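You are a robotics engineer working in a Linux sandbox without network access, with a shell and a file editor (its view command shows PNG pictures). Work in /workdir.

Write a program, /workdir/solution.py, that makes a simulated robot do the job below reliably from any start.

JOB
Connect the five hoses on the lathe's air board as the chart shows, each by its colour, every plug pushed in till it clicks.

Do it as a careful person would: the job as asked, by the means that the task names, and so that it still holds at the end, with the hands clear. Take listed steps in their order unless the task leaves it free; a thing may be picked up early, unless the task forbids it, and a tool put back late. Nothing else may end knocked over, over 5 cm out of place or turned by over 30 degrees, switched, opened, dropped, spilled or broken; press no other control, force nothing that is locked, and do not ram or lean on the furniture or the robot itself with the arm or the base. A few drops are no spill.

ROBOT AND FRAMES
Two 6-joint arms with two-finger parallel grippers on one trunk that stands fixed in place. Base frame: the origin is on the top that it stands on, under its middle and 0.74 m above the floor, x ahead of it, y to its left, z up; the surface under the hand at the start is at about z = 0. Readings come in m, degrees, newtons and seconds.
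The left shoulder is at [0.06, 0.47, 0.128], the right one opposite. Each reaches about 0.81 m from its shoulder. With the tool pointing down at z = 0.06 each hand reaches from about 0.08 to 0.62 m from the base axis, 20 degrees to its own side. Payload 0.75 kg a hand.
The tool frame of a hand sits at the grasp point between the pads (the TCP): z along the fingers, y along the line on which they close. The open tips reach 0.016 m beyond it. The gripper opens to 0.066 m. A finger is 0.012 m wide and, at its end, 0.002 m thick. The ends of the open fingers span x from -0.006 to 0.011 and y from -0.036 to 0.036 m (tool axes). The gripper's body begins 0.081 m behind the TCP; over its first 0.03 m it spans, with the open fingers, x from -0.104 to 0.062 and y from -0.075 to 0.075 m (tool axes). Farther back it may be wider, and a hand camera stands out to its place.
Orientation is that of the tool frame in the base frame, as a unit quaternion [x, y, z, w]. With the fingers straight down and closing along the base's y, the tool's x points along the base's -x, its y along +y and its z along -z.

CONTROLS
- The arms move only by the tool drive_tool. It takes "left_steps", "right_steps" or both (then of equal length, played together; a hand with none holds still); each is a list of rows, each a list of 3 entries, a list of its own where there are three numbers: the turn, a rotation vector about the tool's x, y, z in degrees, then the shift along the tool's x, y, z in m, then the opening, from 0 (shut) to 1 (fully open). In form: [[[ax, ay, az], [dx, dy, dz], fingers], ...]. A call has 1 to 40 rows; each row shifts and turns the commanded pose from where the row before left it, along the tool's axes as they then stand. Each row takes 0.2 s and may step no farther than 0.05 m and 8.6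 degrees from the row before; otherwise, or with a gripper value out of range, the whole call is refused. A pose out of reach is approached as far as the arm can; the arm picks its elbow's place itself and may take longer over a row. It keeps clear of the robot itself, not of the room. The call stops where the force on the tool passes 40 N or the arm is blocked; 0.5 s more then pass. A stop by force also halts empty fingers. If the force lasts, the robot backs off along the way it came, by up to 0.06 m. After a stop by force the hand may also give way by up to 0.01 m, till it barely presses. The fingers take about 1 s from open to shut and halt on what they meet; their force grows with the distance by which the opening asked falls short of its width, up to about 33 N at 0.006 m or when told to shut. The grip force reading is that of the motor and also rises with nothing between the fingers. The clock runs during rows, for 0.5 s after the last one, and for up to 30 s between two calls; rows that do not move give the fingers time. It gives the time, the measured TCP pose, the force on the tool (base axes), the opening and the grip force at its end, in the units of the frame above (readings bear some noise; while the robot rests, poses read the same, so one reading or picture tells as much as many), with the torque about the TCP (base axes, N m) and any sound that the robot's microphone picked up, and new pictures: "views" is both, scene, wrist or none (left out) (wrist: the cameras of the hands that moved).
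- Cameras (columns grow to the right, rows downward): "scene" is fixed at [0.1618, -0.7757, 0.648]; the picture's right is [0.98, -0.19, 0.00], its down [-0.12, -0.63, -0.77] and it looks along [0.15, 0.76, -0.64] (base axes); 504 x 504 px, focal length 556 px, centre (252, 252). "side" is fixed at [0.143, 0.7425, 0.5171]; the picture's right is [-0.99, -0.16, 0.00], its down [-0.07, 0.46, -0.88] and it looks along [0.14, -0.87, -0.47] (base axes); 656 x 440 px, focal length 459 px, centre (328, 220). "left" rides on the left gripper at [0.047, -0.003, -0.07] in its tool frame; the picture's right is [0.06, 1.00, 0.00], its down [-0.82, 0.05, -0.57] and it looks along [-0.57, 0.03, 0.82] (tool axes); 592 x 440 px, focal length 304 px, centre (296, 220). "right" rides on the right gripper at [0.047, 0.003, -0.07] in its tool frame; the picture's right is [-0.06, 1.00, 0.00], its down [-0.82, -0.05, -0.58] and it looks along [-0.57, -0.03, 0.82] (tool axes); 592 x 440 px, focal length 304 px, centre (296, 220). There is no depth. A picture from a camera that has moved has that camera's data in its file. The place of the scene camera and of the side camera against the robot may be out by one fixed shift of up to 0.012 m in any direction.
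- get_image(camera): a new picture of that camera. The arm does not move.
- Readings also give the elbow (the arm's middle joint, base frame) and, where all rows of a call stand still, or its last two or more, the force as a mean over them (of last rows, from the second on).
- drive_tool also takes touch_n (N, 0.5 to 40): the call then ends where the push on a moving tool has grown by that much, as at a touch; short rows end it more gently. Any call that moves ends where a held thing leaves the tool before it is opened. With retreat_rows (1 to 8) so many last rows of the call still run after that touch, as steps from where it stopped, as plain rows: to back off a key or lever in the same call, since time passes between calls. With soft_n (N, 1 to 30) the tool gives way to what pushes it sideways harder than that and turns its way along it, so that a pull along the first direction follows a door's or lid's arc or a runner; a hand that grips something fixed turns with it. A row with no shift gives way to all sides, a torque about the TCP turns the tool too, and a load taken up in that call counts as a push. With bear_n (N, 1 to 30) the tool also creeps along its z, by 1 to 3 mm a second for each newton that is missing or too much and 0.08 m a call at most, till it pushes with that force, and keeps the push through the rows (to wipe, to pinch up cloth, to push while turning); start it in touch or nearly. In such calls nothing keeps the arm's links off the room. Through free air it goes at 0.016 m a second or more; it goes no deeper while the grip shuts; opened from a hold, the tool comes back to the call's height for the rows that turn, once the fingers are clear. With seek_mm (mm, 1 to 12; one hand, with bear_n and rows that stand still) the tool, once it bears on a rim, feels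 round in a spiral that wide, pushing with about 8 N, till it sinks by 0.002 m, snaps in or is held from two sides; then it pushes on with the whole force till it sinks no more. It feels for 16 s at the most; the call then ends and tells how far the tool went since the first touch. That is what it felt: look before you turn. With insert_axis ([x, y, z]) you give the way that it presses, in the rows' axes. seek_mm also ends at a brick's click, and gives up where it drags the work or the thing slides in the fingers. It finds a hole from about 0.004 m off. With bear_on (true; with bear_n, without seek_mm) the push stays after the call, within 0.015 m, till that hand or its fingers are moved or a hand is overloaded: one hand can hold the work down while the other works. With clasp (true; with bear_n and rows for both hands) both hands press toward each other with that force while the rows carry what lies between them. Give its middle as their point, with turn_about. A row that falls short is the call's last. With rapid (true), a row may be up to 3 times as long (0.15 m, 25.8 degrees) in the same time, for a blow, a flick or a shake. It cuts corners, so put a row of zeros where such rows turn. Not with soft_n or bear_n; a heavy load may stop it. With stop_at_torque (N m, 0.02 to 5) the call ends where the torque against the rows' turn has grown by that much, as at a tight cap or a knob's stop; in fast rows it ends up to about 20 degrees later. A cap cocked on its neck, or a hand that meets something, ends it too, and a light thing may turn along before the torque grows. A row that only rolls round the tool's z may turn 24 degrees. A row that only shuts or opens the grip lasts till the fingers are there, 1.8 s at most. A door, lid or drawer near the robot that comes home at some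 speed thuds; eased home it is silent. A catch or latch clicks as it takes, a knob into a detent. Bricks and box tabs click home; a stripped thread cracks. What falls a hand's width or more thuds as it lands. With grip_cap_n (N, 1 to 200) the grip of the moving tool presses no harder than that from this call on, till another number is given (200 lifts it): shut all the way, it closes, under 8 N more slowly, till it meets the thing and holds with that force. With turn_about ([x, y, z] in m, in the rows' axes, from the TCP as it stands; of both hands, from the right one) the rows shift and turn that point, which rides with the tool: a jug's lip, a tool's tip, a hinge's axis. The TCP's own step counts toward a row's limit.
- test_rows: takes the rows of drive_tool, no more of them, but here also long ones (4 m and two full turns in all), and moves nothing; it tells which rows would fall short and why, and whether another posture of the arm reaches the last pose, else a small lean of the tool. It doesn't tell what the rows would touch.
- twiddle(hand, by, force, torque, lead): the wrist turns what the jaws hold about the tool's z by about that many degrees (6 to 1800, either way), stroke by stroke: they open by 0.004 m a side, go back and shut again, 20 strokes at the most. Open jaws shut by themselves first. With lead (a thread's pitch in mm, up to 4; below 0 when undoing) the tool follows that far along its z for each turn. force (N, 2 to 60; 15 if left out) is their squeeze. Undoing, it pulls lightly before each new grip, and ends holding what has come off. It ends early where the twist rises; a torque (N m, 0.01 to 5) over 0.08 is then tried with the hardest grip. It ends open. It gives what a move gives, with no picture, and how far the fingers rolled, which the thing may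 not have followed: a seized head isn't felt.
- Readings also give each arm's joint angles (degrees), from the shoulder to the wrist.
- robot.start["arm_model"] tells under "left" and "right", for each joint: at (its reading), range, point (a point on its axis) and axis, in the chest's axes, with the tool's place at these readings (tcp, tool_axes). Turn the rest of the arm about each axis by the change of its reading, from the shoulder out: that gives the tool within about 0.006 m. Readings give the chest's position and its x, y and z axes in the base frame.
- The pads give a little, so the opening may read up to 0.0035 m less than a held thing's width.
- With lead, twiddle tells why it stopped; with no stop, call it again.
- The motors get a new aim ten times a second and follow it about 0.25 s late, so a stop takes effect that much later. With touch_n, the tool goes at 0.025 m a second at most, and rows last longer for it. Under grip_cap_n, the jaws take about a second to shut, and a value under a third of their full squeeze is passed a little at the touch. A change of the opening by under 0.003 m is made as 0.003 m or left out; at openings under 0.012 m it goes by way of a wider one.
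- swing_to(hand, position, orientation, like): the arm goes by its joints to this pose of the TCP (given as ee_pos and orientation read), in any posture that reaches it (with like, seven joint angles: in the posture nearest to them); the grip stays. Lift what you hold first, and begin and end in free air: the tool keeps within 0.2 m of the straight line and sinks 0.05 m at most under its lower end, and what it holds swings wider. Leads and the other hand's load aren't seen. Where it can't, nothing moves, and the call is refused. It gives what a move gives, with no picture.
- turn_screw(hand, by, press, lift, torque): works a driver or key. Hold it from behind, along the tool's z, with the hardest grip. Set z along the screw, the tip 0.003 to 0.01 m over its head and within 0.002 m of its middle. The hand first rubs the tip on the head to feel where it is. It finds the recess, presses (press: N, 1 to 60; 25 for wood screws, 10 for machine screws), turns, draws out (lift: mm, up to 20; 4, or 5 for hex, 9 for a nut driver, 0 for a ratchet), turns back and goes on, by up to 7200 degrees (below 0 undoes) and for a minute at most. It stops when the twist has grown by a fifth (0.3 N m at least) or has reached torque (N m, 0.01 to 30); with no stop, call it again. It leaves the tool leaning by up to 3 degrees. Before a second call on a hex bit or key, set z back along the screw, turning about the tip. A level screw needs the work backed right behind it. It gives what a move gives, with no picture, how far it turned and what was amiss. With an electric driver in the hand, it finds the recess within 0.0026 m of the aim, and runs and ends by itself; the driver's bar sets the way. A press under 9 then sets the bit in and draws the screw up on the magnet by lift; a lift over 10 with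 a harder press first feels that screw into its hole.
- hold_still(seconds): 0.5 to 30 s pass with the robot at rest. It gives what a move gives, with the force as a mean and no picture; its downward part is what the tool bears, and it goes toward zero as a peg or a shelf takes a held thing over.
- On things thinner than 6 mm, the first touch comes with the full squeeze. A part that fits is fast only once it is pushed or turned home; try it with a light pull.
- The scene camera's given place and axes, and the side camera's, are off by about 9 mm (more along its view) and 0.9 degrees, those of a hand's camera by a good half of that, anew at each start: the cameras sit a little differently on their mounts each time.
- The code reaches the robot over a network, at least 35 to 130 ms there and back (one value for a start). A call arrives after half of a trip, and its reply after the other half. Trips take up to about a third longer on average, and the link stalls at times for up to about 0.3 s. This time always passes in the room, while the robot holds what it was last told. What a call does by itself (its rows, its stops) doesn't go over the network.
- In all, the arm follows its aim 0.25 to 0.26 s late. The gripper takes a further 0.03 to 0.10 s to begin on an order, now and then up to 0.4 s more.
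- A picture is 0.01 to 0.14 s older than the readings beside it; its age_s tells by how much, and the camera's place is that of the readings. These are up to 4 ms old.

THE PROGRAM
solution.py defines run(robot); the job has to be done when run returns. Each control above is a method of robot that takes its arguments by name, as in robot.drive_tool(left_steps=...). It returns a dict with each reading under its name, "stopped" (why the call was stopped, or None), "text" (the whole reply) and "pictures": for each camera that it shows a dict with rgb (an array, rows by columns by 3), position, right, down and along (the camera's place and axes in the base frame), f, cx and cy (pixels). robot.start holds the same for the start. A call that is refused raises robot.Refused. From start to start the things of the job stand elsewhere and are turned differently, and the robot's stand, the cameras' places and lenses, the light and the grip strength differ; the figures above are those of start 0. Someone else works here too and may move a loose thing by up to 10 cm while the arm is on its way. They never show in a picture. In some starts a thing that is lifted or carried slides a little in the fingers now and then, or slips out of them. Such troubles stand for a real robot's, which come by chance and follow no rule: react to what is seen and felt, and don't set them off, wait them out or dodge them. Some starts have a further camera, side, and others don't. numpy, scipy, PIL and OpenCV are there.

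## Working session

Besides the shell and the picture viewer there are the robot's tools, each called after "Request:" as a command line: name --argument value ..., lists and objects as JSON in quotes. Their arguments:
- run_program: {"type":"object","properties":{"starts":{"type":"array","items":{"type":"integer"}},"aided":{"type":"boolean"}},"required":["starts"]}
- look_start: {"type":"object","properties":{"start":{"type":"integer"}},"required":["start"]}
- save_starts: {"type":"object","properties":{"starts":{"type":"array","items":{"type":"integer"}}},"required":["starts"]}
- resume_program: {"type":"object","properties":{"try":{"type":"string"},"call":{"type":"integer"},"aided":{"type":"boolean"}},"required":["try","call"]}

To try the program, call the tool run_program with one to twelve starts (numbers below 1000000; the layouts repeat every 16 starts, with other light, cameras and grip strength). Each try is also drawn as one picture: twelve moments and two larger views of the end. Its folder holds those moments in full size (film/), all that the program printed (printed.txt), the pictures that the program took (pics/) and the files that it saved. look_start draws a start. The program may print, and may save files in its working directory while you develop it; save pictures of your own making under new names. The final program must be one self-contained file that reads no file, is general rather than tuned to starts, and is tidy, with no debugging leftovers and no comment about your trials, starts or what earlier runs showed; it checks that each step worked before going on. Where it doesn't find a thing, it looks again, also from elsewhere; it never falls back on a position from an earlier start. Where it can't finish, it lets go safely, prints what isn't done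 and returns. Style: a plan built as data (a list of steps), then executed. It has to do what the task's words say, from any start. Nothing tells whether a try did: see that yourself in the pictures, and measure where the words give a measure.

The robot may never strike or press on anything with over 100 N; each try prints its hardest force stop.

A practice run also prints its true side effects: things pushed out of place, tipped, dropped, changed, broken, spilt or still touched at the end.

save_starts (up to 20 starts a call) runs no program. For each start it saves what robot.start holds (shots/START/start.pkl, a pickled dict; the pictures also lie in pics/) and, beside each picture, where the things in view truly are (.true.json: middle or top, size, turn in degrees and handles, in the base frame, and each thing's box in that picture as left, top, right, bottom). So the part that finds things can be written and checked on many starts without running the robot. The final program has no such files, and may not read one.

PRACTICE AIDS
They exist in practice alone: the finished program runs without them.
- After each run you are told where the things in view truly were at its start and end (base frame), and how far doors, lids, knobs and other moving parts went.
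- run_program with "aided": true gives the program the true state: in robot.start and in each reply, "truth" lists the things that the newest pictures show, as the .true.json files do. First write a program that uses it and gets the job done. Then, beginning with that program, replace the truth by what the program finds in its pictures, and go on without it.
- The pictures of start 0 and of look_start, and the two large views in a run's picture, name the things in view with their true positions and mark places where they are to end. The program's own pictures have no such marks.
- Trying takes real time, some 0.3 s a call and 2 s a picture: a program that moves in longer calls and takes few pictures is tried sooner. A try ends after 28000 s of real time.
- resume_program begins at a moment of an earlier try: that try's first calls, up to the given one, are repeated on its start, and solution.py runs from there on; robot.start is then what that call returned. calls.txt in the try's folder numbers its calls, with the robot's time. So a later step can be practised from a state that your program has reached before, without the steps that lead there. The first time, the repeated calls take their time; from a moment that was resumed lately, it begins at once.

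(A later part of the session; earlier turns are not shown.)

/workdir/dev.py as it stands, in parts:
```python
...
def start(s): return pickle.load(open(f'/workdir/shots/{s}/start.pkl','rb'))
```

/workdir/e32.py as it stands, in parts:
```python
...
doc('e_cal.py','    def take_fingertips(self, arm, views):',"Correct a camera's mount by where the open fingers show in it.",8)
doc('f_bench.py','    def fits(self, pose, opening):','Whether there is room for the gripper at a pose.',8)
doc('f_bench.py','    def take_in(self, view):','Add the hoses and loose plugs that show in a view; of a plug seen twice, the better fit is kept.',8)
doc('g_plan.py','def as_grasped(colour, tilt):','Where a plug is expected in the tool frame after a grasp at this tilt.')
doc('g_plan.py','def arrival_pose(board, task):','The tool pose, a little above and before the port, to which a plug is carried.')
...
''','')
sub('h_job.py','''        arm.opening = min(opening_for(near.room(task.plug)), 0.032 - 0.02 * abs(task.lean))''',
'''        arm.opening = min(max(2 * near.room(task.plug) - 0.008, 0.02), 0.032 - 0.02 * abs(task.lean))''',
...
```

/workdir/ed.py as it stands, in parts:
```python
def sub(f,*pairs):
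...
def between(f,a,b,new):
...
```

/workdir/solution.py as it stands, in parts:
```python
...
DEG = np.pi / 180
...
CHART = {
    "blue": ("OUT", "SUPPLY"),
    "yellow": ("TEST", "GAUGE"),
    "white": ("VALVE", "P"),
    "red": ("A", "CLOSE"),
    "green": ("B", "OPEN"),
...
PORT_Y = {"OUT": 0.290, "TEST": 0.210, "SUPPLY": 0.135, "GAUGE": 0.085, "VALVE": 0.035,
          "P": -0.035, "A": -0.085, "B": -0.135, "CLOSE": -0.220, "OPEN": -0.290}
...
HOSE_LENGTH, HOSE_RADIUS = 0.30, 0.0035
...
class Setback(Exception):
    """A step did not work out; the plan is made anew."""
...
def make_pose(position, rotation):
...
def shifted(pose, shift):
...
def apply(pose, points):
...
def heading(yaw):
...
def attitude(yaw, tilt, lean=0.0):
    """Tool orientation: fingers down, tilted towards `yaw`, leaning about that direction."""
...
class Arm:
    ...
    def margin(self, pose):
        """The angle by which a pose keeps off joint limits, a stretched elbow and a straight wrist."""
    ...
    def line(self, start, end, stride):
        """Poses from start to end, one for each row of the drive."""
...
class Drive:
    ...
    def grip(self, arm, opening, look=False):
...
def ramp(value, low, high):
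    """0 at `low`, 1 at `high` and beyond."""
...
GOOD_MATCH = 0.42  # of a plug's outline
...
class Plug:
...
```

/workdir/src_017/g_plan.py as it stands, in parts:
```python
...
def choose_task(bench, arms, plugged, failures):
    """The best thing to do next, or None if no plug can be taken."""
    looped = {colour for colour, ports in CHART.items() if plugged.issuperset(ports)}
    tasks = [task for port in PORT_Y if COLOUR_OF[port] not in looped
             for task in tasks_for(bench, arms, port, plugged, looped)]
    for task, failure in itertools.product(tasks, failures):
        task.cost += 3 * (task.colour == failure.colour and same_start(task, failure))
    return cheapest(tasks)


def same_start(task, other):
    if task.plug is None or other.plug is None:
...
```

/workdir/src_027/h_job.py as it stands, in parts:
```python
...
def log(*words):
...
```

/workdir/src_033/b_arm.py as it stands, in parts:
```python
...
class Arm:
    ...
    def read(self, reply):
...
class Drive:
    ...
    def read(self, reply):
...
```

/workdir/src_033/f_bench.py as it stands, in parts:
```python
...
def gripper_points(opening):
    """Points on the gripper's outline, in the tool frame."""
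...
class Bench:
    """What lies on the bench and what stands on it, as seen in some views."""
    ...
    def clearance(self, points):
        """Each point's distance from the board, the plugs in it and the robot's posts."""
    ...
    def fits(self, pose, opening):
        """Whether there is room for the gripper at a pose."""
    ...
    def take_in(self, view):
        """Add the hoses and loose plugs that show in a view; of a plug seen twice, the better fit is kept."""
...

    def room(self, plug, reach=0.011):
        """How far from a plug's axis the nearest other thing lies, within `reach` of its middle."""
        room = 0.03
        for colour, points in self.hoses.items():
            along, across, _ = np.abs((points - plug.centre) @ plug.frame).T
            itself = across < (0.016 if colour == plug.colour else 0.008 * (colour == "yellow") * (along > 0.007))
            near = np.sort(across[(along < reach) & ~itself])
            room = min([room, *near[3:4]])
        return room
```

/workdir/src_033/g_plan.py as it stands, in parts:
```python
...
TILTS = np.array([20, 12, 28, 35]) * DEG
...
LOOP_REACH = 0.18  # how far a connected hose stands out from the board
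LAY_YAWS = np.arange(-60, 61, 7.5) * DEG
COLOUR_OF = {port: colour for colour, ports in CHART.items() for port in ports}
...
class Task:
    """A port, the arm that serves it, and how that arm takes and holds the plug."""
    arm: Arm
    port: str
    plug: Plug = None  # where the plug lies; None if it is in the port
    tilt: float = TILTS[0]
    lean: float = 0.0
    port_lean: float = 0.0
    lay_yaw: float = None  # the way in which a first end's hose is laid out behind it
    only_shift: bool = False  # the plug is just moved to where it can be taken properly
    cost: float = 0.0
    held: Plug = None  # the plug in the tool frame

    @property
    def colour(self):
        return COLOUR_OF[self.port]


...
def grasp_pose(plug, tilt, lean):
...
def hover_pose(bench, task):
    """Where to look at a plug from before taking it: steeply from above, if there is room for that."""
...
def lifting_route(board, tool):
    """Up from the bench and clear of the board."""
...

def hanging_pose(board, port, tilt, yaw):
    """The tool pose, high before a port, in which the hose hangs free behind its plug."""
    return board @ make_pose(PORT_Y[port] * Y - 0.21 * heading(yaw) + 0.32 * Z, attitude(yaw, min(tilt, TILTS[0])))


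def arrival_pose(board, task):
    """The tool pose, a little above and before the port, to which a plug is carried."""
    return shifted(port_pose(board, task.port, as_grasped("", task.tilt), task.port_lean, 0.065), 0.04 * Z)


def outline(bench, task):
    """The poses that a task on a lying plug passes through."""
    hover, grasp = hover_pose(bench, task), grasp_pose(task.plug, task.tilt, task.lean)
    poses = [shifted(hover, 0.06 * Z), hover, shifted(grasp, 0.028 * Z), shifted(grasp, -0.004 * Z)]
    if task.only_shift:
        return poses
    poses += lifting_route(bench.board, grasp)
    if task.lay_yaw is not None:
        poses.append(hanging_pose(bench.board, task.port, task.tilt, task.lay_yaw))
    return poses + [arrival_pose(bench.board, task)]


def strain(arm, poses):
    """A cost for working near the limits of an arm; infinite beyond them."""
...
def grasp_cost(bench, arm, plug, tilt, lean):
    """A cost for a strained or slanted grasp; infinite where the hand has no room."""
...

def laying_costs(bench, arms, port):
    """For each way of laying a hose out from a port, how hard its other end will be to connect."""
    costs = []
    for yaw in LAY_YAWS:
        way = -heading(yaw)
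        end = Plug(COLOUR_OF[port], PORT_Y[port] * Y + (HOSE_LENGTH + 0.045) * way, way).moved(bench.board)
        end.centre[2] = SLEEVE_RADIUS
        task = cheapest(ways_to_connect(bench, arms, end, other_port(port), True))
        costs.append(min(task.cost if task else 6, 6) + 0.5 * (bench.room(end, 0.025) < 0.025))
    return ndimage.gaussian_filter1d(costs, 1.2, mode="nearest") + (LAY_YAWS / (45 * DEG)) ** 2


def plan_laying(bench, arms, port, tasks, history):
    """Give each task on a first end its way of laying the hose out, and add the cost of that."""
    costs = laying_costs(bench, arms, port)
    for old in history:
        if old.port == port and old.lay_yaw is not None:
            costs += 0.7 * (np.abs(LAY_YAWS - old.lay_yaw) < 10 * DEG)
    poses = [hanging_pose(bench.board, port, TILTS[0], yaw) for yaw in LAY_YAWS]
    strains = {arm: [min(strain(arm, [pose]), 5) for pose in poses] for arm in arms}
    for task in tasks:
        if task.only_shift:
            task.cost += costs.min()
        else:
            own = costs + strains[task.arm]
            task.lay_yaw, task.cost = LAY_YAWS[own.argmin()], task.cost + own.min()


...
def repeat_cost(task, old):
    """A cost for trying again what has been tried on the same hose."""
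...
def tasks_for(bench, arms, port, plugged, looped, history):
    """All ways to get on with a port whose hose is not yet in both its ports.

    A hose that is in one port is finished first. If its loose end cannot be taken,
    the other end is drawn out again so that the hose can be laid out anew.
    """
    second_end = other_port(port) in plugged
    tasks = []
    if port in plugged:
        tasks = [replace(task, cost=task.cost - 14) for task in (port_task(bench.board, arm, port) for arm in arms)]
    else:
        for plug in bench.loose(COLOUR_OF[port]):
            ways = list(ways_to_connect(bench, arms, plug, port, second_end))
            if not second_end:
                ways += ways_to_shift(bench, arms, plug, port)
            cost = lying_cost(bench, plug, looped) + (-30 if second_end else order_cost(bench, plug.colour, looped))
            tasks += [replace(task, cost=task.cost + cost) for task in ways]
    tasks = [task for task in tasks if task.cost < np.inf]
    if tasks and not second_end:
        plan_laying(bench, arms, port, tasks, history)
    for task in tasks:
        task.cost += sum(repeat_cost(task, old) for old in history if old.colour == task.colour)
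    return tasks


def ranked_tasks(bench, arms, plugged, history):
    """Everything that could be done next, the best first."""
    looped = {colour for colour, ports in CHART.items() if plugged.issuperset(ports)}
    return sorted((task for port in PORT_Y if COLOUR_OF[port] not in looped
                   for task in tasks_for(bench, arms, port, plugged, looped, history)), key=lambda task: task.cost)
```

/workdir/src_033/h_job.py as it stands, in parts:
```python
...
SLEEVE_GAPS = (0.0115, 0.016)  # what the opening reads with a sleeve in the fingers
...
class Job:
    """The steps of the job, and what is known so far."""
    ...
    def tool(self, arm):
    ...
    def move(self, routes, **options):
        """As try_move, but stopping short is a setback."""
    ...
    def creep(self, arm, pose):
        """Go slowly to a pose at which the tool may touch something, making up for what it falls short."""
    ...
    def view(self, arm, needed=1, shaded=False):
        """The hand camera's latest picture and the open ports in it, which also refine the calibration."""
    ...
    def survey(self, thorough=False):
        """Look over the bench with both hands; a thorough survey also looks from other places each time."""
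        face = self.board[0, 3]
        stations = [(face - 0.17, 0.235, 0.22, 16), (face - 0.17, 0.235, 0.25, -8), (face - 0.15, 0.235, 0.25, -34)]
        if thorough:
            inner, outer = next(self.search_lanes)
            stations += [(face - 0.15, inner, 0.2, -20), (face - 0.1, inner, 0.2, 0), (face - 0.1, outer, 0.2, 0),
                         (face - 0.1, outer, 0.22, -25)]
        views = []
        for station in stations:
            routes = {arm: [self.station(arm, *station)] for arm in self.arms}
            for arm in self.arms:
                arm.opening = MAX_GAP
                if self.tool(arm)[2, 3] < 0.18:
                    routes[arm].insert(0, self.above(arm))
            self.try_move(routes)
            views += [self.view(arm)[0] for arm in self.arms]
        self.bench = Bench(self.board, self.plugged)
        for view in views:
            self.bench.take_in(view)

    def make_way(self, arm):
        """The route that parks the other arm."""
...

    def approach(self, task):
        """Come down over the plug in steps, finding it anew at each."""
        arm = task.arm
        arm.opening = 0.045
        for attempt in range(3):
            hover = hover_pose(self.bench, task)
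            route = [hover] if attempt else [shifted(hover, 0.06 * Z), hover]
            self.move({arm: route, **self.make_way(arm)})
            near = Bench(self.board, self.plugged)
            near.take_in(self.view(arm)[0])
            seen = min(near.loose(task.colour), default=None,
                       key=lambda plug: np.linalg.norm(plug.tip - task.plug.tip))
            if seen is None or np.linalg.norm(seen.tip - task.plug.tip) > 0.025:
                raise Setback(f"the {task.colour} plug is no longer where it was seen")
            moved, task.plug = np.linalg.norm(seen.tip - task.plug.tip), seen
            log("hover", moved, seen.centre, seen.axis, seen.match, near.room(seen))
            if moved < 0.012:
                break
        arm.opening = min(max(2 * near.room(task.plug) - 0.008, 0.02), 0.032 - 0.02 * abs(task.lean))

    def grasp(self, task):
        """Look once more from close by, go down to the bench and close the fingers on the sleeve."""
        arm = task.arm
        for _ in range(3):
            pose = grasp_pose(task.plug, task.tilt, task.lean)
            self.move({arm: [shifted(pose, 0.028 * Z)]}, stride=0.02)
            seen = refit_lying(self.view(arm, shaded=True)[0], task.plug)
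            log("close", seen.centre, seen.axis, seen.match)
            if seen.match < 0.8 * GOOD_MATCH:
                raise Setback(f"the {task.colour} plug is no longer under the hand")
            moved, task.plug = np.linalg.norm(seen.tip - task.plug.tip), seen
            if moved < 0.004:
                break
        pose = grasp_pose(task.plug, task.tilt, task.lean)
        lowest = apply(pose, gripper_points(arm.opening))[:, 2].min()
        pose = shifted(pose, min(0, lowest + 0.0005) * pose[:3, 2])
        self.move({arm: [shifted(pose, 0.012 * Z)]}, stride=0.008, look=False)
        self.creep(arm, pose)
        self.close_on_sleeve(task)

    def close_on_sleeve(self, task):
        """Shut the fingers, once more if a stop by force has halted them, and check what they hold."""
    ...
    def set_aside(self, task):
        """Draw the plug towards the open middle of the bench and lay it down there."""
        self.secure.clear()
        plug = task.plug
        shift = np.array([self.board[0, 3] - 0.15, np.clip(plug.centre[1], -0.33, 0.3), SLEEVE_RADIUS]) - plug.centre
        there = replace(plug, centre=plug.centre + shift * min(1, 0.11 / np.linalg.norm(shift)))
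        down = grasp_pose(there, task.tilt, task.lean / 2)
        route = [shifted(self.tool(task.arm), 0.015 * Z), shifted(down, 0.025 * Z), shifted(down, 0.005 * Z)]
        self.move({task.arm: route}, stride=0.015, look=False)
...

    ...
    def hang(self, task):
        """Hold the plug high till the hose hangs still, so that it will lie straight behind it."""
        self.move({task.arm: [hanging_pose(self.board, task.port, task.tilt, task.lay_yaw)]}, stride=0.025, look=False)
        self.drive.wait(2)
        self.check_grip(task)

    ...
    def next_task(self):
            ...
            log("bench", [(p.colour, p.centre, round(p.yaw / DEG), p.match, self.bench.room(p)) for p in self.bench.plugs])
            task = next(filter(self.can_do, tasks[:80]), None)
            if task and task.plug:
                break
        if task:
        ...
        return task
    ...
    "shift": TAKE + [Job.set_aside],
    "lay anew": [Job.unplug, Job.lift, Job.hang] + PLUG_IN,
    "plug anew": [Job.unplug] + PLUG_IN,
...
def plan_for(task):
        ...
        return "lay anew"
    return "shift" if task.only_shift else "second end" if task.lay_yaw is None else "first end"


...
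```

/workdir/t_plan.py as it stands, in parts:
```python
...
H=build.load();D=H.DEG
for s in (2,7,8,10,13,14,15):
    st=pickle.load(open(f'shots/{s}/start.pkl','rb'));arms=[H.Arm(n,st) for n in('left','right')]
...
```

```bash
cd /workdir && cat > st6.py <<'EOF'
"""how far untouched hoses were moved between surveys"""
import sys,glob,re,numpy as np
allm=[]
for pre in sys.argv[1:]:
  for d in sorted(glob.glob(f'runs/{pre}_*')):
    try: L=open(d+'/o.txt').read().splitlines()
    except: continue
    prev=None;touched=set();out=[];last=None
    col={'OUT':'blue','SUPPLY':'blue','TEST':'yellow','GAUGE':'yellow','VALVE':'white','P':'white','A':'red','CLOSE':'red','B':'green','OPEN':'green'}
    for l in L:
        w=l.split()
        if w[1]=='bench':
            P=[(c,np.array([float(x),float(y)])) for c,x,y in re.findall(r'\[(\w+) \(([-\d.]+) ([-\d.]+) ',l)]
            if prev:
                for c in set(col.values())-touched:
                    a=[p for k,p in prev if k==c][:2];b=[p for k,p in P if k==c][:2]
                    if not a or not b: continue
                    if len(a)<len(b): pr=[(p,min(b,key=lambda q:np.linalg.norm(p-q))) for p in a]
                    else: pr=[(min(a,key=lambda p:np.linalg.norm(p-q)),q) for q in b]
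                    p,q=max(pr,key=lambda t:np.linalg.norm(t[0]-t[1]));m=np.linalg.norm(p-q)
                    allm.append(m)
                    if m>25: out.append(f'{last}:{c[0]}{m:.0f}>({q[0]:.0f},{q[1]:.0f})')
            prev=P
        if w[1]=='task': touched.add(col[w[3]]);last=w[3]+('' if w[-1]=='None' or w[-2]=='None' else '1')
    print(d[5:],' '.join(out))
allm=np.array(allm);print(len(allm),[(t,int((allm>t).sum())) for t in (25,50,75,100,150)])
EOF
python3 st6.py 026 027 028 030
```

```text
026_start5 VALVE1:g54>(307,3) P:g31>(318,32) CLOSE1:b41>(140,-117)
026_start6 CLOSE1:g74>(124,15)
026_start7 CLOSE1:g38>(229,-448) OUT1:y222>(93,184)
027_start10 TEST1:r80>(135,21)
027_start11 P1:b45>(201,193) P1:y75>(228,-15)
027_start12 OUT1:y100>(208,104)
027_start8 P1:g51>(339,-110)
028_start101 CLOSE1:b48>(134,-126)
028_start105 
028_start109 P1:b159>(270,-43)
028_start110 
028_start111 CLOSE1:g78>(214,-90)
028_start96 P1:y79>(189,-23)
028_start98 CLOSE1:g36>(211,-100)
030_start24 P1:g53>(342,-111)
030_start26 TEST1:r75>(140,19) TEST1:b27>(102,-61)
030_start27 P1:y69>(235,-17)
030_start28 OUT1:y124>(189,120)
030_start29 P1:b157>(271,-38) OUT1:y42>(127,-13)
030_start30 TEST1:b29>(154,-93)
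412 [(25, 24), (50, 15), (75, 9), (100, 5), (150, 3)]
```

```bash
cd /workdir && cat > e33.py <<'EOF'
from ed import sub,between
sub('f_bench.py',
'''    def room(self, plug, reach=0.011):''',
'''    def stretch(self, colour, point, way=X):
        """The straight stretch of hose near a point, given like a plug that points to `way`; None if there is none."""
        points = self.hoses[colour]
        for _ in range(2):
            near = points[np.linalg.norm(points - point, axis=1) < 0.025]
            if len(near) < 20:
                return None
            point = near.mean(axis=0)
        variances, axes = np.linalg.eigh(np.cov(near.T))
        if variances[2] < 0.011 ** 2 or variances[1] > 0.004 ** 2:
            return None
        return Plug(colour, point, axes[:, 2] * np.copysign(1, axes[:, 2] @ way), GOOD_MATCH)

    def stretches(self, colour):
        """Places along a hose at which it could be pinched, each both ways round."""
        found = []
        for stretch in filter(None, (self.stretch(colour, point) for point in self.hoses[colour][::15])):
            if all(np.linalg.norm(stretch.centre - other.centre) > 0.03 for other in found + self.plugs):
                found += [stretch, replace(stretch, axis=-stretch.axis)]
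        return found

    def room(self, plug, reach=0.011):''')

sub('g_plan.py',
'''LAY_YAWS = ''','''HANG_HEIGHT = 0.35  # of the tool, for a hose to hang clear of the bench
HANG_BACK = 0.09  # how far behind the tool its end then hangs
LAY_YAWS = ''',
'''    cost: float = 0.0
''','''    by_hose: bool = False  # `plug` stands for a stretch of the hose, which is taken instead
    cost: float = 0.0
''',
'''    poses += lifting_route(bench.board, grasp)
    if task.lay_yaw is not None:
        poses.append(hanging_pose(bench.board, task.port, task.tilt, task.lay_yaw))
''','''    poses += lifting_route(bench.board, grasp)
    if task.lay_yaw is not None:
        poses += hanging_route(bench, task, poses[-1])
''',
'''def laying_costs(''','''def ways_to_fetch(bench, arms, colour):
    """Tasks that pinch a hose itself to draw it into the open, for when its plugs cannot be taken."""
    for stretch, arm, tilt in itertools.product(bench.stretches(colour), arms, np.array([10, -15]) * DEG):
        cost = 25 + grasp_cost(bench, arm, stretch, tilt, 0) + 3 * ramp(bench.room(stretch), 0.025, 0.008)
        yield Task(arm, CHART[colour][0], stretch, tilt, only_shift=True, by_hose=True, cost=cost)


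def laying_costs(''',
'''    poses = [hanging_pose(bench.board, port, TILTS[0], yaw) for yaw in LAY_YAWS]
    strains = {arm: [min(strain(arm, [pose]), 5) for pose in poses] for arm in arms}
''','''    strains = {arm: [min(strain(arm, [hanging_pose(bench, arm, port, TILTS[0], yaw)]), 5) for yaw in LAY_YAWS]
               for arm in arms}
''',
'''    if tasks and not second_end:
        plan_laying(bench, arms, port, tasks, history)
    for task in tasks:
        task.cost += sum(repeat_cost(task, old) for old in history if old.colour == task.colour)
    return tasks
''','''    if tasks and not second_end:
        plan_laying(bench, arms, port, tasks, history)
    return tasks
''',
'''    return sorted((task for port in PORT_Y if COLOUR_OF[port] not in looped
                   for task in tasks_for(bench, arms, port, plugged, looped, history)), key=lambda task: task.cost)
''','''    tasks = [task for port in PORT_Y if COLOUR_OF[port] not in looped
             for task in tasks_for(bench, arms, port, plugged, looped, history)]
    tasks += [task for colour, ports in CHART.items() if plugged.isdisjoint(ports)
              for task in ways_to_fetch(bench, arms, colour) if task.cost < np.inf]
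    for task in tasks:
        task.cost += sum(repeat_cost(task, old) for old in history if old.colour == task.colour)
    return sorted(tasks, key=lambda task: task.cost)
''')
between('g_plan.py','def hanging_pose(','def arrival_pose(','''def at_height(pose, height):
    return shifted(pose, (height - pose[2, 3]) * Z)


def hanging_pose(bench, arm, port, tilt, yaw):
    """The tool pose, high before a port, in which the hose hangs free behind its plug.

    It lies as far back as there is room for, since an end that comes down short is pushed into other hoses.
    """
    for distance, height in itertools.product((0.29, 0.25, 0.21), (HANG_HEIGHT, 0.32)):
        pose = bench.board @ make_pose(PORT_Y[port] * Y - distance * heading(yaw) + height * Z,
                                       attitude(yaw, min(tilt, TILTS[0])))
        end = at_height(pose, 0)[:3, 3] - HANG_BACK * heading(yaw)
        if end[0] > -0.03 and bench.clearance(end) > 0.04 and arm.margin(pose) > 10 * DEG and bench.fits(pose, 0.015):
            break
    return pose


def hanging_route(bench, task, start):
    """To the hanging pose, first straight up as far as possible so that the hose is not swept over the others."""
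    hanging = hanging_pose(bench, task.arm, task.port, task.tilt, task.lay_yaw)
    for height in np.arange(hanging[2, 3], start[2, 3], -0.03):
        above = at_height(start, height)
        if strain(task.arm, [above] + task.arm.line(above, hanging, 0.05)[:-1]) < 0.6:
            return [above, hanging]
    return [hanging]


''')

sub('h_job.py',
'''(face - 0.1, outer, 0.22, -25)]''','''(face - 0.1, outer, 0.22, -25), (0.18, 0.235, 0.25, -34)]''',
'''        pose = grasp_pose(task.plug, task.tilt, task.lean)
        lowest = apply(pose, gripper_points(arm.opening))[:, 2].min()
        pose = shifted(pose, min(0, lowest + 0.0005) * pose[:3, 2])
        self.move({arm: [shifted(pose, 0.012 * Z)]}, stride=0.008, look=False)
        self.creep(arm, pose)
        self.close_on_sleeve(task)
''','''        self.descend(task)
        self.close_on_sleeve(task)

    def descend(self, task):
        """Bring the open fingers down to the bench on either side of what is to be taken."""
        pose = grasp_pose(task.plug, task.tilt, task.lean)
        lowest = apply(pose, gripper_points(task.arm.opening))[:, 2].min()
        pose = shifted(pose, min(0, lowest + 0.0005) * pose[:3, 2])
        self.move({task.arm: [shifted(pose, 0.012 * Z)]}, stride=0.008, look=False)
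        self.creep(task.arm, pose)

    def pinch_hose(self, task):
        """Find a stretch of hose anew from above it, and close the fingers on it."""
        arm = task.arm
        arm.opening = 0.045
        near = self.look_from_above(task, 0.06)
        task.plug = near.stretch(task.colour, task.plug.centre, task.plug.axis) or task.plug
        log("stretch", task.plug.centre, task.plug.axis)
        arm.opening = 0.026
        self.move({arm: [shifted(grasp_pose(task.plug, task.tilt, task.lean), 0.028 * Z)]}, stride=0.02, look=False)
        self.descend(task)
        self.drive.grip(arm, 0)
        log("pinched", arm.gap)
        if not HOSE_RADIUS < arm.gap < SLEEVE_GAPS[1]:
            raise Setback(f"the fingers did not close on the {task.colour} hose")
''',
'''            hover = hover_pose(self.bench, task)
            route = [hover] if attempt else [shifted(hover, 0.06 * Z), hover]
            self.move({arm: route, **self.make_way(arm)})
            near = Bench(self.board, self.plugged)
            near.take_in(self.view(arm)[0])
''','''            near = self.look_from_above(task, 0 if attempt else 0.06)
''',
'''    def approach(self, task):''','''    def look_from_above(self, task, drop):
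        """Go over what is to be taken, coming straight down by `drop`; returns the bench as seen from there."""
        hover = hover_pose(self.bench, task)
        self.move({task.arm: [shifted(hover, drop * Z), hover] if drop else [hover], **self.make_way(task.arm)})
        near = Bench(self.board, self.plugged)
        near.take_in(self.view(task.arm)[0])
        return near

    def approach(self, task):''',
'''        task.plug = near.stretch(task.colour, task.plug.centre, task.plug.axis) or task.plug
''','''        seen = near.stretch(task.colour, task.plug.centre, task.plug.axis)
        if seen is None:
            raise Setback(f"the {task.colour} hose is no longer where it was seen")
        task.plug = seen
''',
'''        self.move({task.arm: [hanging_pose(self.board, task.port, task.tilt, task.lay_yaw)]}, stride=0.025, look=False)
''','''        self.move({task.arm: hanging_route(self.bench, task, self.tool(task.arm))}, stride=0.025, look=False)
''',
'''tasks[:80]), None)
            if task and task.plug:
''','''tasks[:300]), None)
            if task and task.plug and not task.by_hose:
''',
'''    "lay anew":''','''    "fetch": [Job.pinch_hose, Job.set_aside],
    "lay anew":''',
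'''    return "shift" if task.only_shift else "second end" if task.lay_yaw is None else "first end"
''','''    if task.only_shift:
        return "fetch" if task.by_hose else "shift"
    return "second end" if task.lay_yaw is None else "first end"
''',
'''"""Draw the plug towards the open middle of the bench and lay it down there."""''','''"""Draw what is held towards the open middle of the bench and lay it down there."""''')
EOF
python3 e33.py && grep -n "hanging_pose\|hanging_route" src/*.py && python3 final.py && python3 lint.py solution.py; sed -n '/def next_task/,/def task_at/p' src/h_job.py; python3 t_plan.py
```

```text
src/g_plan.py:79:def hanging_pose(bench, arm, port, tilt, yaw):
src/g_plan.py:93:def hanging_route(bench, task, start):
src/g_plan.py:95:    hanging = hanging_pose(bench, task.arm, task.port, task.tilt, task.lay_yaw)
src/g_plan.py:116:        poses += hanging_route(bench, task, poses[-1])
src/g_plan.py:198:    strains = {arm: [min(strain(arm, [hanging_pose(bench, arm, port, TILTS[0], yaw)]), 5) for yaw in LAY_YAWS]
src/h_job.py:289:        self.move({task.arm: hanging_route(self.bench, task, self.tool(task.arm))}, stride=0.025, look=False)
undefined set()
unused {'__init__'}
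attrs never set set()
long []
    def next_task(self):
        """The best thing to do next with the hoses as they lie; None if no plug can be taken."""
        for thorough in (False, True):
            self.survey(thorough)
            tasks = ranked_tasks(self.bench, self.arms, self.plugged, self.history)
            log("bench", [(p.colour, p.centre, round(p.yaw / DEG), p.match, self.bench.room(p)) for p in self.bench.plugs])
            task = next(filter(self.can_do, tasks[:300]), None)
            if task and task.plug and not task.by_hose:
                break
        if task:
            self.history.append(task)
            log("task", task.arm.name, task.port, task.plug.centre if task.plug else np.zeros(3), task.tilt / DEG, task.lean / DEG, task.port_lean / DEG, task.cost, None if task.lay_yaw is None else task.lay_yaw / DEG, 'shift' * task.only_shift)
        return task

    def task_at(self, port):
2 rCLOSE(0.20,-0.02)/0 lay-15 c-3.2 | rP(0.29,0.09)/-28 lay15 c-1.0 | lTEST(0.23,0.32)/0 lay-7 c0.9 | lOUT(0.04,0.30)/-10 lay7 c3.8 | rOPEN(0.24,-0.11)/-10 lay-22 c4.0 15s
7 rCLOSE(0.36,-0.45)/10 lay-15 c-0.2 | lOUT(0.32,0.40)/0 lay7 c0.4 | lTEST(0.40,0.38)/0 lay-7 c-0.3 | rP(0.31,-0.01)/0 lay7 c0.9 | rOPEN(0.27,-0.44)/0 lay-22 c0.9 18s
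8 rP(0.29,-0.24)/0 lay7 c-3.5 | lTEST(0.39,0.33)/-20 lay-7 c0.7 | rOPEN(0.29,-0.13)/0 lay-22 c-0.0 | lOUT(0.23,0.02)/0 lay7 c2.3 | rCLOSE(0.21,-0.06)/0 lay-15 c2.4 16s
10 *rP(0.39,-0.27)/28 lay0 c1.2 | lTEST(0.20,0.24)/0 lay-7 c3.3 | rCLOSE(0.22,-0.00)/0 lay-15 c3.4 | lOUT(0.15,0.25)/0 lay7 c3.4 | rOPEN(0.19,-0.42)/-10 lay-22 c3.7 16s
13 rP(0.34,-0.15)/0 lay7 c-2.7 | lOUT(0.34,0.38)/0 lay7 c1.4 | rCLOSE(0.21,-0.38)/0 lay-15 c2.0 | lTEST(0.29,0.29)/0 lay-7 c3.3 | *rOPEN(0.40,-0.40)/20 lay0 c4.0 16s
14 rP(0.36,0.13)/-20 lay7 c-1.9 | rOPEN(0.34,-0.45)/0 lay-22 c0.7 | *lTEST(0.41,0.31)/0 lay0 c2.5 | rCLOSE(0.24,-0.10)/0 lay-15 c2.4 | lOUT(0.18,-0.10)/0 lay7 c2.7 17s
15 rCLOSE(0.34,-0.33)/10 lay-15 c-3.7 | rP(0.34,0.17)/-20 lay7 c-2.3 | rOPEN(0.33,-0.41)/0 lay-22 c0.6 | lOUT(0.13,-0.10)/0 lay7 c2.3 | lTEST(0.21,0.29)/0 lay-7 c2.3 18s
```

```bash
cd /workdir && sed -e "s|        o.append(.*|        rt=H.hanging_route(b,t,H.lifting_route(b.board,H.grasp_pose(t.plug,t.tilt,t.lean))[-1]) if t.lay_yaw is not None else None; o.append('*' if rt is None else f'{t.arm.name[0]}{t.port} up{rt[0][2,3] if len(rt)>1 else 0:.2f} hang({rt[-1][0,3]:.2f},{rt[-1][1,3]:.2f},{rt[-1][2,3]:.2f})')|" -e "s/(2,7,8,10,13,14,15)/(2,7,8,9,10,13,14,15)/" t_plan.py > t_plan2.py && ls shots && python3 t_plan2.py
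```

```text
0
1
10
11
12
13
14
15
16
17
18
19
2
20
21
22
23
24
25
26
27
28
29
3
30
31
34
4
41
5
50
57
6
7
8
9
2 rCLOSE up0.32 hang(0.09,-0.22,0.32) | rP up0.26 hang(0.09,-0.16,0.35) | lTEST up0.32 hang(0.08,0.18,0.35) | lOUT up0.29 hang(0.08,0.20,0.35) | rOPEN up0.32 hang(0.06,-0.24,0.32) 17s
7 rCLOSE up0.35 hang(0.15,-0.20,0.35) | lOUT up0.32 hang(0.14,0.19,0.35) | lTEST up0.35 hang(0.14,0.19,0.35) | rP up0.29 hang(0.14,-0.13,0.35) | rOPEN up0.35 hang(0.16,-0.24,0.35) 19s
8 rP up0.29 hang(0.14,-0.13,0.35) | lTEST up0.35 hang(0.14,0.19,0.35) | rOPEN up0.35 hang(0.16,-0.24,0.35) | lOUT up0.35 hang(0.14,0.19,0.35) | rCLOSE up0.35 hang(0.15,-0.20,0.35) 18s
9 rP up0.29 hang(0.10,-0.17,0.35) | rOPEN up0.32 hang(0.13,-0.21,0.32) | lTEST up0.32 hang(0.09,0.19,0.35) | lOUT up0.32 hang(0.10,0.15,0.32) | rCLOSE up0.32 hang(0.11,-0.17,0.32) 18s
10 * | lTEST up0.29 hang(0.14,0.19,0.35) | rCLOSE up0.35 hang(0.15,-0.20,0.35) | lOUT up0.29 hang(0.14,0.19,0.35) | rOPEN up0.23 hang(0.16,-0.24,0.35) 19s
13 rP up0.29 hang(0.14,-0.13,0.35) | lOUT up0.32 hang(0.14,0.19,0.35) | rCLOSE up0.32 hang(0.15,-0.20,0.35) | lTEST up0.35 hang(0.14,0.19,0.35) | * 20s
14 rP up0.20 hang(0.14,-0.13,0.35) | rOPEN up0.35 hang(0.16,-0.24,0.35) | * | rCLOSE up0.35 hang(0.15,-0.20,0.35) | lOUT up0.23 hang(0.14,0.19,0.35) 19s
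15 rCLOSE up0.35 hang(0.15,-0.20,0.35) | rP up0.14 hang(0.14,-0.13,0.35) | rOPEN up0.35 hang(0.16,-0.24,0.35) | lOUT up0.23 hang(0.14,0.19,0.35) | lTEST up0.32 hang(0.14,0.19,0.35) 20s
```

```bash
cd /workdir && cat > x12.py <<'EOF'
_init=Job.__init__
def _i(s,robot):
    _init(s,robot);s.plugged={'P'};s.clicked={'P'}
Job.__init__=_i
EOF
python3 mk.py x12.py; sed -n 44,52p runs/033_start320000/calls.txt
```

```text
44 69.7 s drive_tool
45 70.6 s drive_tool
46 72.0 s drive_tool
47 73.2 s drive_tool
48 75.9 s drive_tool
49 77.5 s drive_tool
50 79.2 s drive_tool
51 86.0 s test_rows
52 93.0 s drive_tool
```

Request:
resume_program --try "033_start320000" --call 50

```text
start 320000: the program ran to its end; ended at 710 s after 415 calls; force stops 0; side effects: none; picture: runs/036_start320000/film.png
truly, at the start (base frame, m): blue hose middle [0.181, 0.119, 0.004]; blue hose plug middle [0.181, 0.29, 0.007], turned -127.0 degrees; blue hose plug middle [0.181, -0.052, 0.007], turned -114.0 degrees; yellow hose middle [0.293, 0.143, 0.004]; yellow hose plug middle [0.313, 0.312, 0.007], turned -128.0 degrees; yellow hose plug middle [0.273, -0.027, 0.007], turned -132.0 degrees; white hose middle [0.345, -0.07, 0.004]; white hose plug middle [0.306, 0.096, 0.007], turned -110.0 degrees; white hose plug middle [0.385, -0.237, 0.007], turned -108.0 degrees; red hose middle [0.179, -0.213, 0.004]; red hose plug middle [0.139, -0.047, 0.007], turned -115.0 degrees; red hose plug middle [0.219, -0.38, 0.007], turned -105.0 degrees; green hose middle [0.263, -0.239, 0.004]; green hose plug middle [0.233, -0.07, 0.007], turned -114.0 degrees; green hose plug middle [0.292, -0.407, 0.007], turned -112.0 degrees; hose chart middle [0.644, -0.06, 0.193],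 turned -90.0 degrees
truly, at the end (base frame, m): blue hose middle [0.334, 0.156, 0.039]; blue hose plug middle [0.42, 0.075, 0.046], turned 161.0 degrees; blue hose plug middle [0.419, 0.23, 0.046], turned 79.0 degrees; yellow hose middle [0.332, 0.092, 0.035]; yellow hose plug middle [0.42, 0.15, 0.046], turned -106.0 degrees; yellow hose plug middle [0.419, 0.025, 0.046], turned -48.0 degrees; white hose middle [0.328, -0.057, 0.036]; white hose plug middle [0.419, -0.025, 0.046], turned -92.0 degrees; white hose plug middle [0.419, -0.095, 0.046], turned -89.0 degrees; red hose middle [0.332, -0.21, 0.039]; red hose plug middle [0.42, -0.145, 0.046], turned 79.0 degrees; red hose plug middle [0.42, -0.28, 0.046], turned 62.0 degrees; green hose middle [0.335, -0.269, 0.036]; green hose plug middle [0.42, -0.195, 0.046], turned 101.0 degrees; green hose plug middle [0.419, -0.35, 0.046], turned 54.0 degrees; black filter knob middle [0.1, 0.71, 0.159], turned -90.0 degrees
```

```bash
cd /workdir && grep -E "task|stretch|pinched|SETBACK|bench" runs/036_start320000/o.txt | cut -c1-330; python3 st6.py 036
```

```text
8 bench [[white (81.9 -151.9 5.7) -165 0.75 0.0300] [blue (168.7 -51.3 7.4) -94 0.74 0.0109] [yellow (265.2 308.8 7.3) 83 0.74 0.0300] [yellow (186.1 -17.6 7.4) -106 0.73 0.0148] [red (160.6 -389.9 7.3) -48 0.73 0.0300] [blue (177.4 285.0 6.2) 89 0.73 0.0300] [green (285.2 -409.2 7.2) -80 0.70 0.0300] [green (228.5 -74.3 6.7) 10
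9 task right VALVE (81.9 -151.9 5.7) 20.00 0.0000 0.0000 -29.95 None 
47 bench [[blue (178.5 285.8 4.6) 90 0.76 0.0300] [blue (168.8 -51.3 6.3) -93 0.75 0.0109] [yellow (187.0 -18.1 8.0) -107 0.74 0.0155] [red (160.7 -390.2 7.3) -44 0.73 0.0300] [yellow (265.5 308.4 7.5) 83 0.71 0.0300] [green (286.8 -407.9 7.0) -80 0.69 0.0300] [green (228.7 -75.1 7.1) 102 0.69 0.0300]]
48 task left TEST (265.5 308.4 7.5) 20.00 0.0000 0.0000 2.29 -7.50 
89 bench [[yellow (80.7 170.6 7.5) 174 0.73 0.0300] [red (160.8 -390.0 7.2) -44 0.73 0.0300] [blue (169.1 -52.9 7.5) -96 0.73 0.0300] [blue (177.1 285.2 6.8) 91 0.72 0.0300] [green (287.5 -407.8 6.8) -80 0.69 0.0300] [green (228.6 -74.7 6.5) 101 0.68 0.0300]]
90 task left GAUGE (80.7 170.6 7.5) 20.00 0.0000 0.0000 -29.91 None 
133 bench [[red (160.5 -390.2 7.1) -44 0.73 0.0300] [blue (168.5 -52.1 7.3) -95 0.73 0.0300] [blue (177.4 285.9 6.3) 89 0.72 0.0300] [green (228.6 -74.5 6.5) 102 0.69 0.0300] [green (287.1 -407.8 6.8) -81 0.69 0.0300]]
134 task left OUT (168.5 -52.1 7.3) 20.00 0.0000 0.0000 2.27 7.50 
175 bench [[red (160.5 -390.0 7.2) -44 0.73 0.0300] [blue (77.6 204.9 6.5) -172 0.69 0.0300] [green (287.1 -407.5 7.0) -81 0.69 0.0300] [green (228.0 -74.1 6.3) 101 0.68 0.0300]]
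176 task left SUPPLY (77.6 204.9 6.5) 20.00 0.0000 0.0000 -30.00 None 
215 bench [[red (160.8 -389.6 7.5) -44 0.73 0.0300] [green (287.2 -407.9 6.1) -80 0.70 0.0300] [green (228.0 -75.1 7.5) 102 0.68 0.0300]]
216 task right OPEN (287.2 -407.9 6.1) 20.00 0.0000 0.0000 2.70 -22.50 
258 bench [[red (159.9 -389.7 7.5) -48 0.73 0.0300] [green (89.7 -271.8 6.2) 158 0.68 0.0238]]
259 task right B (89.7 -271.8 6.2) 20.00 0.0000 0.0000 -29.79 None 
300 bench [[red (159.5 -390.1 7.4) -44 0.73 0.0300]]
309 bench [[red (159.4 -389.9 7.3) -48 0.74 0.0300]]
310 task right A (42.6 -266.2 3.5) 10.00 0.0000 0.0000 25.40 None shift
311 stretch (42.4 -265.9 3.5) (719.0 -695.0 -0.0)
315 pinched 0.0051
321 bench [[red (269.7 -387.3 6.7) -47 0.74 0.0300]]
322 task right CLOSE (269.7 -387.3 6.7) 20.00 0.0000 0.0000 2.44 -15.00 
365 bench [[red (83.2 -226.1 6.8) 165 0.75 0.0300]]
366 task right A (83.2 -226.1 6.8) 20.00 0.0000 0.0000 -30.00 None 
036_start320000 
17 [(25, 0), (50, 0), (75, 0), (100, 0), (150, 0)]
```

View /workdir/runs/036_start320000/film.png

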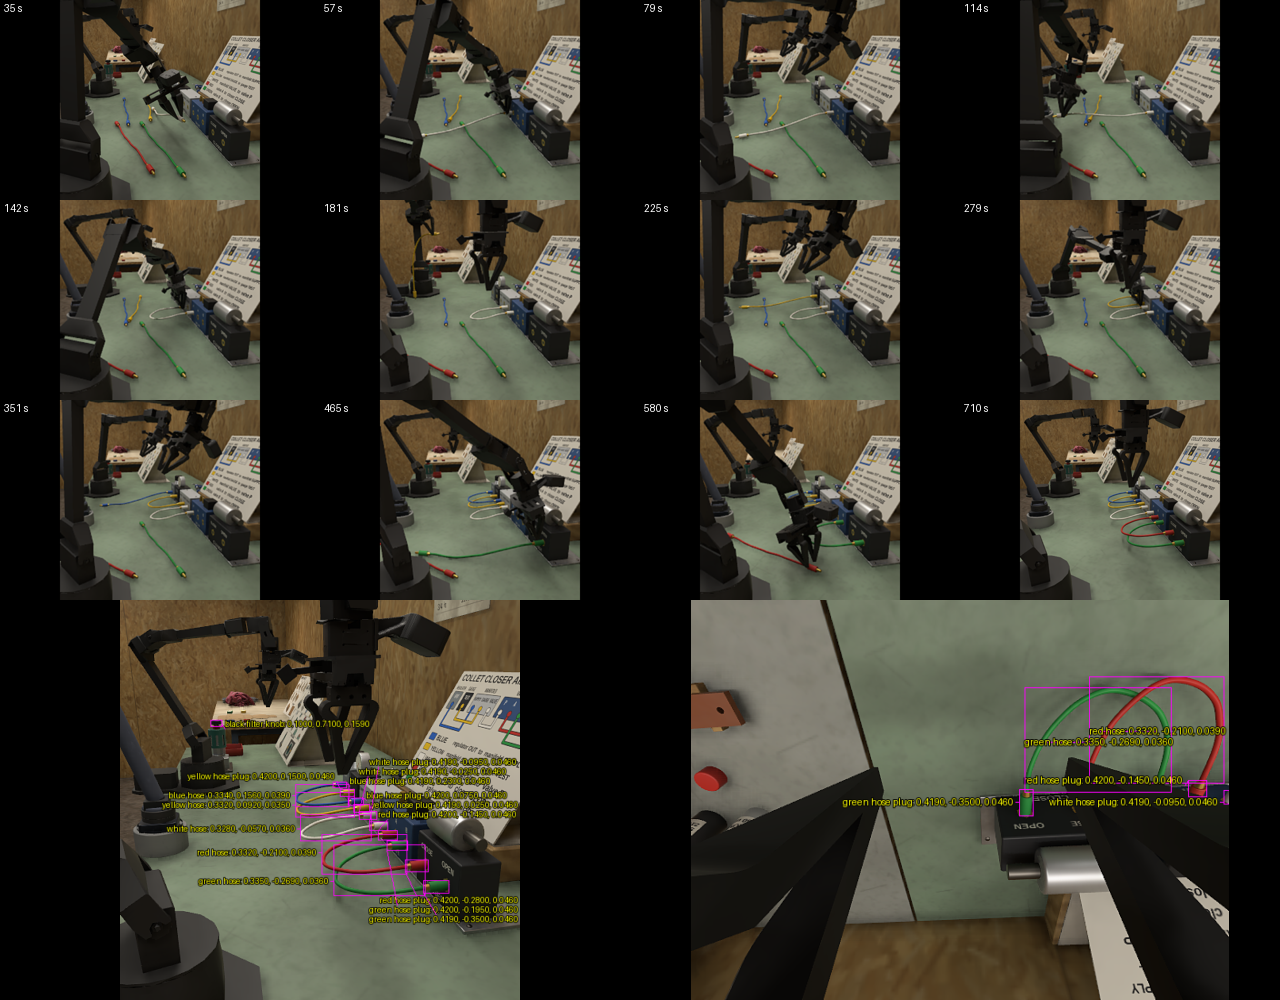

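```bash
cd /workdir && python3 mk.py && python3 -c "print([s%16 for s in (512000,512005,512006,512007,512010,512011,512012,512013,512015,512002,512009,512014)])"
```

```text
[0, 5, 6, 7, 10, 11, 12, 13, 15, 2, 9, 14]
```

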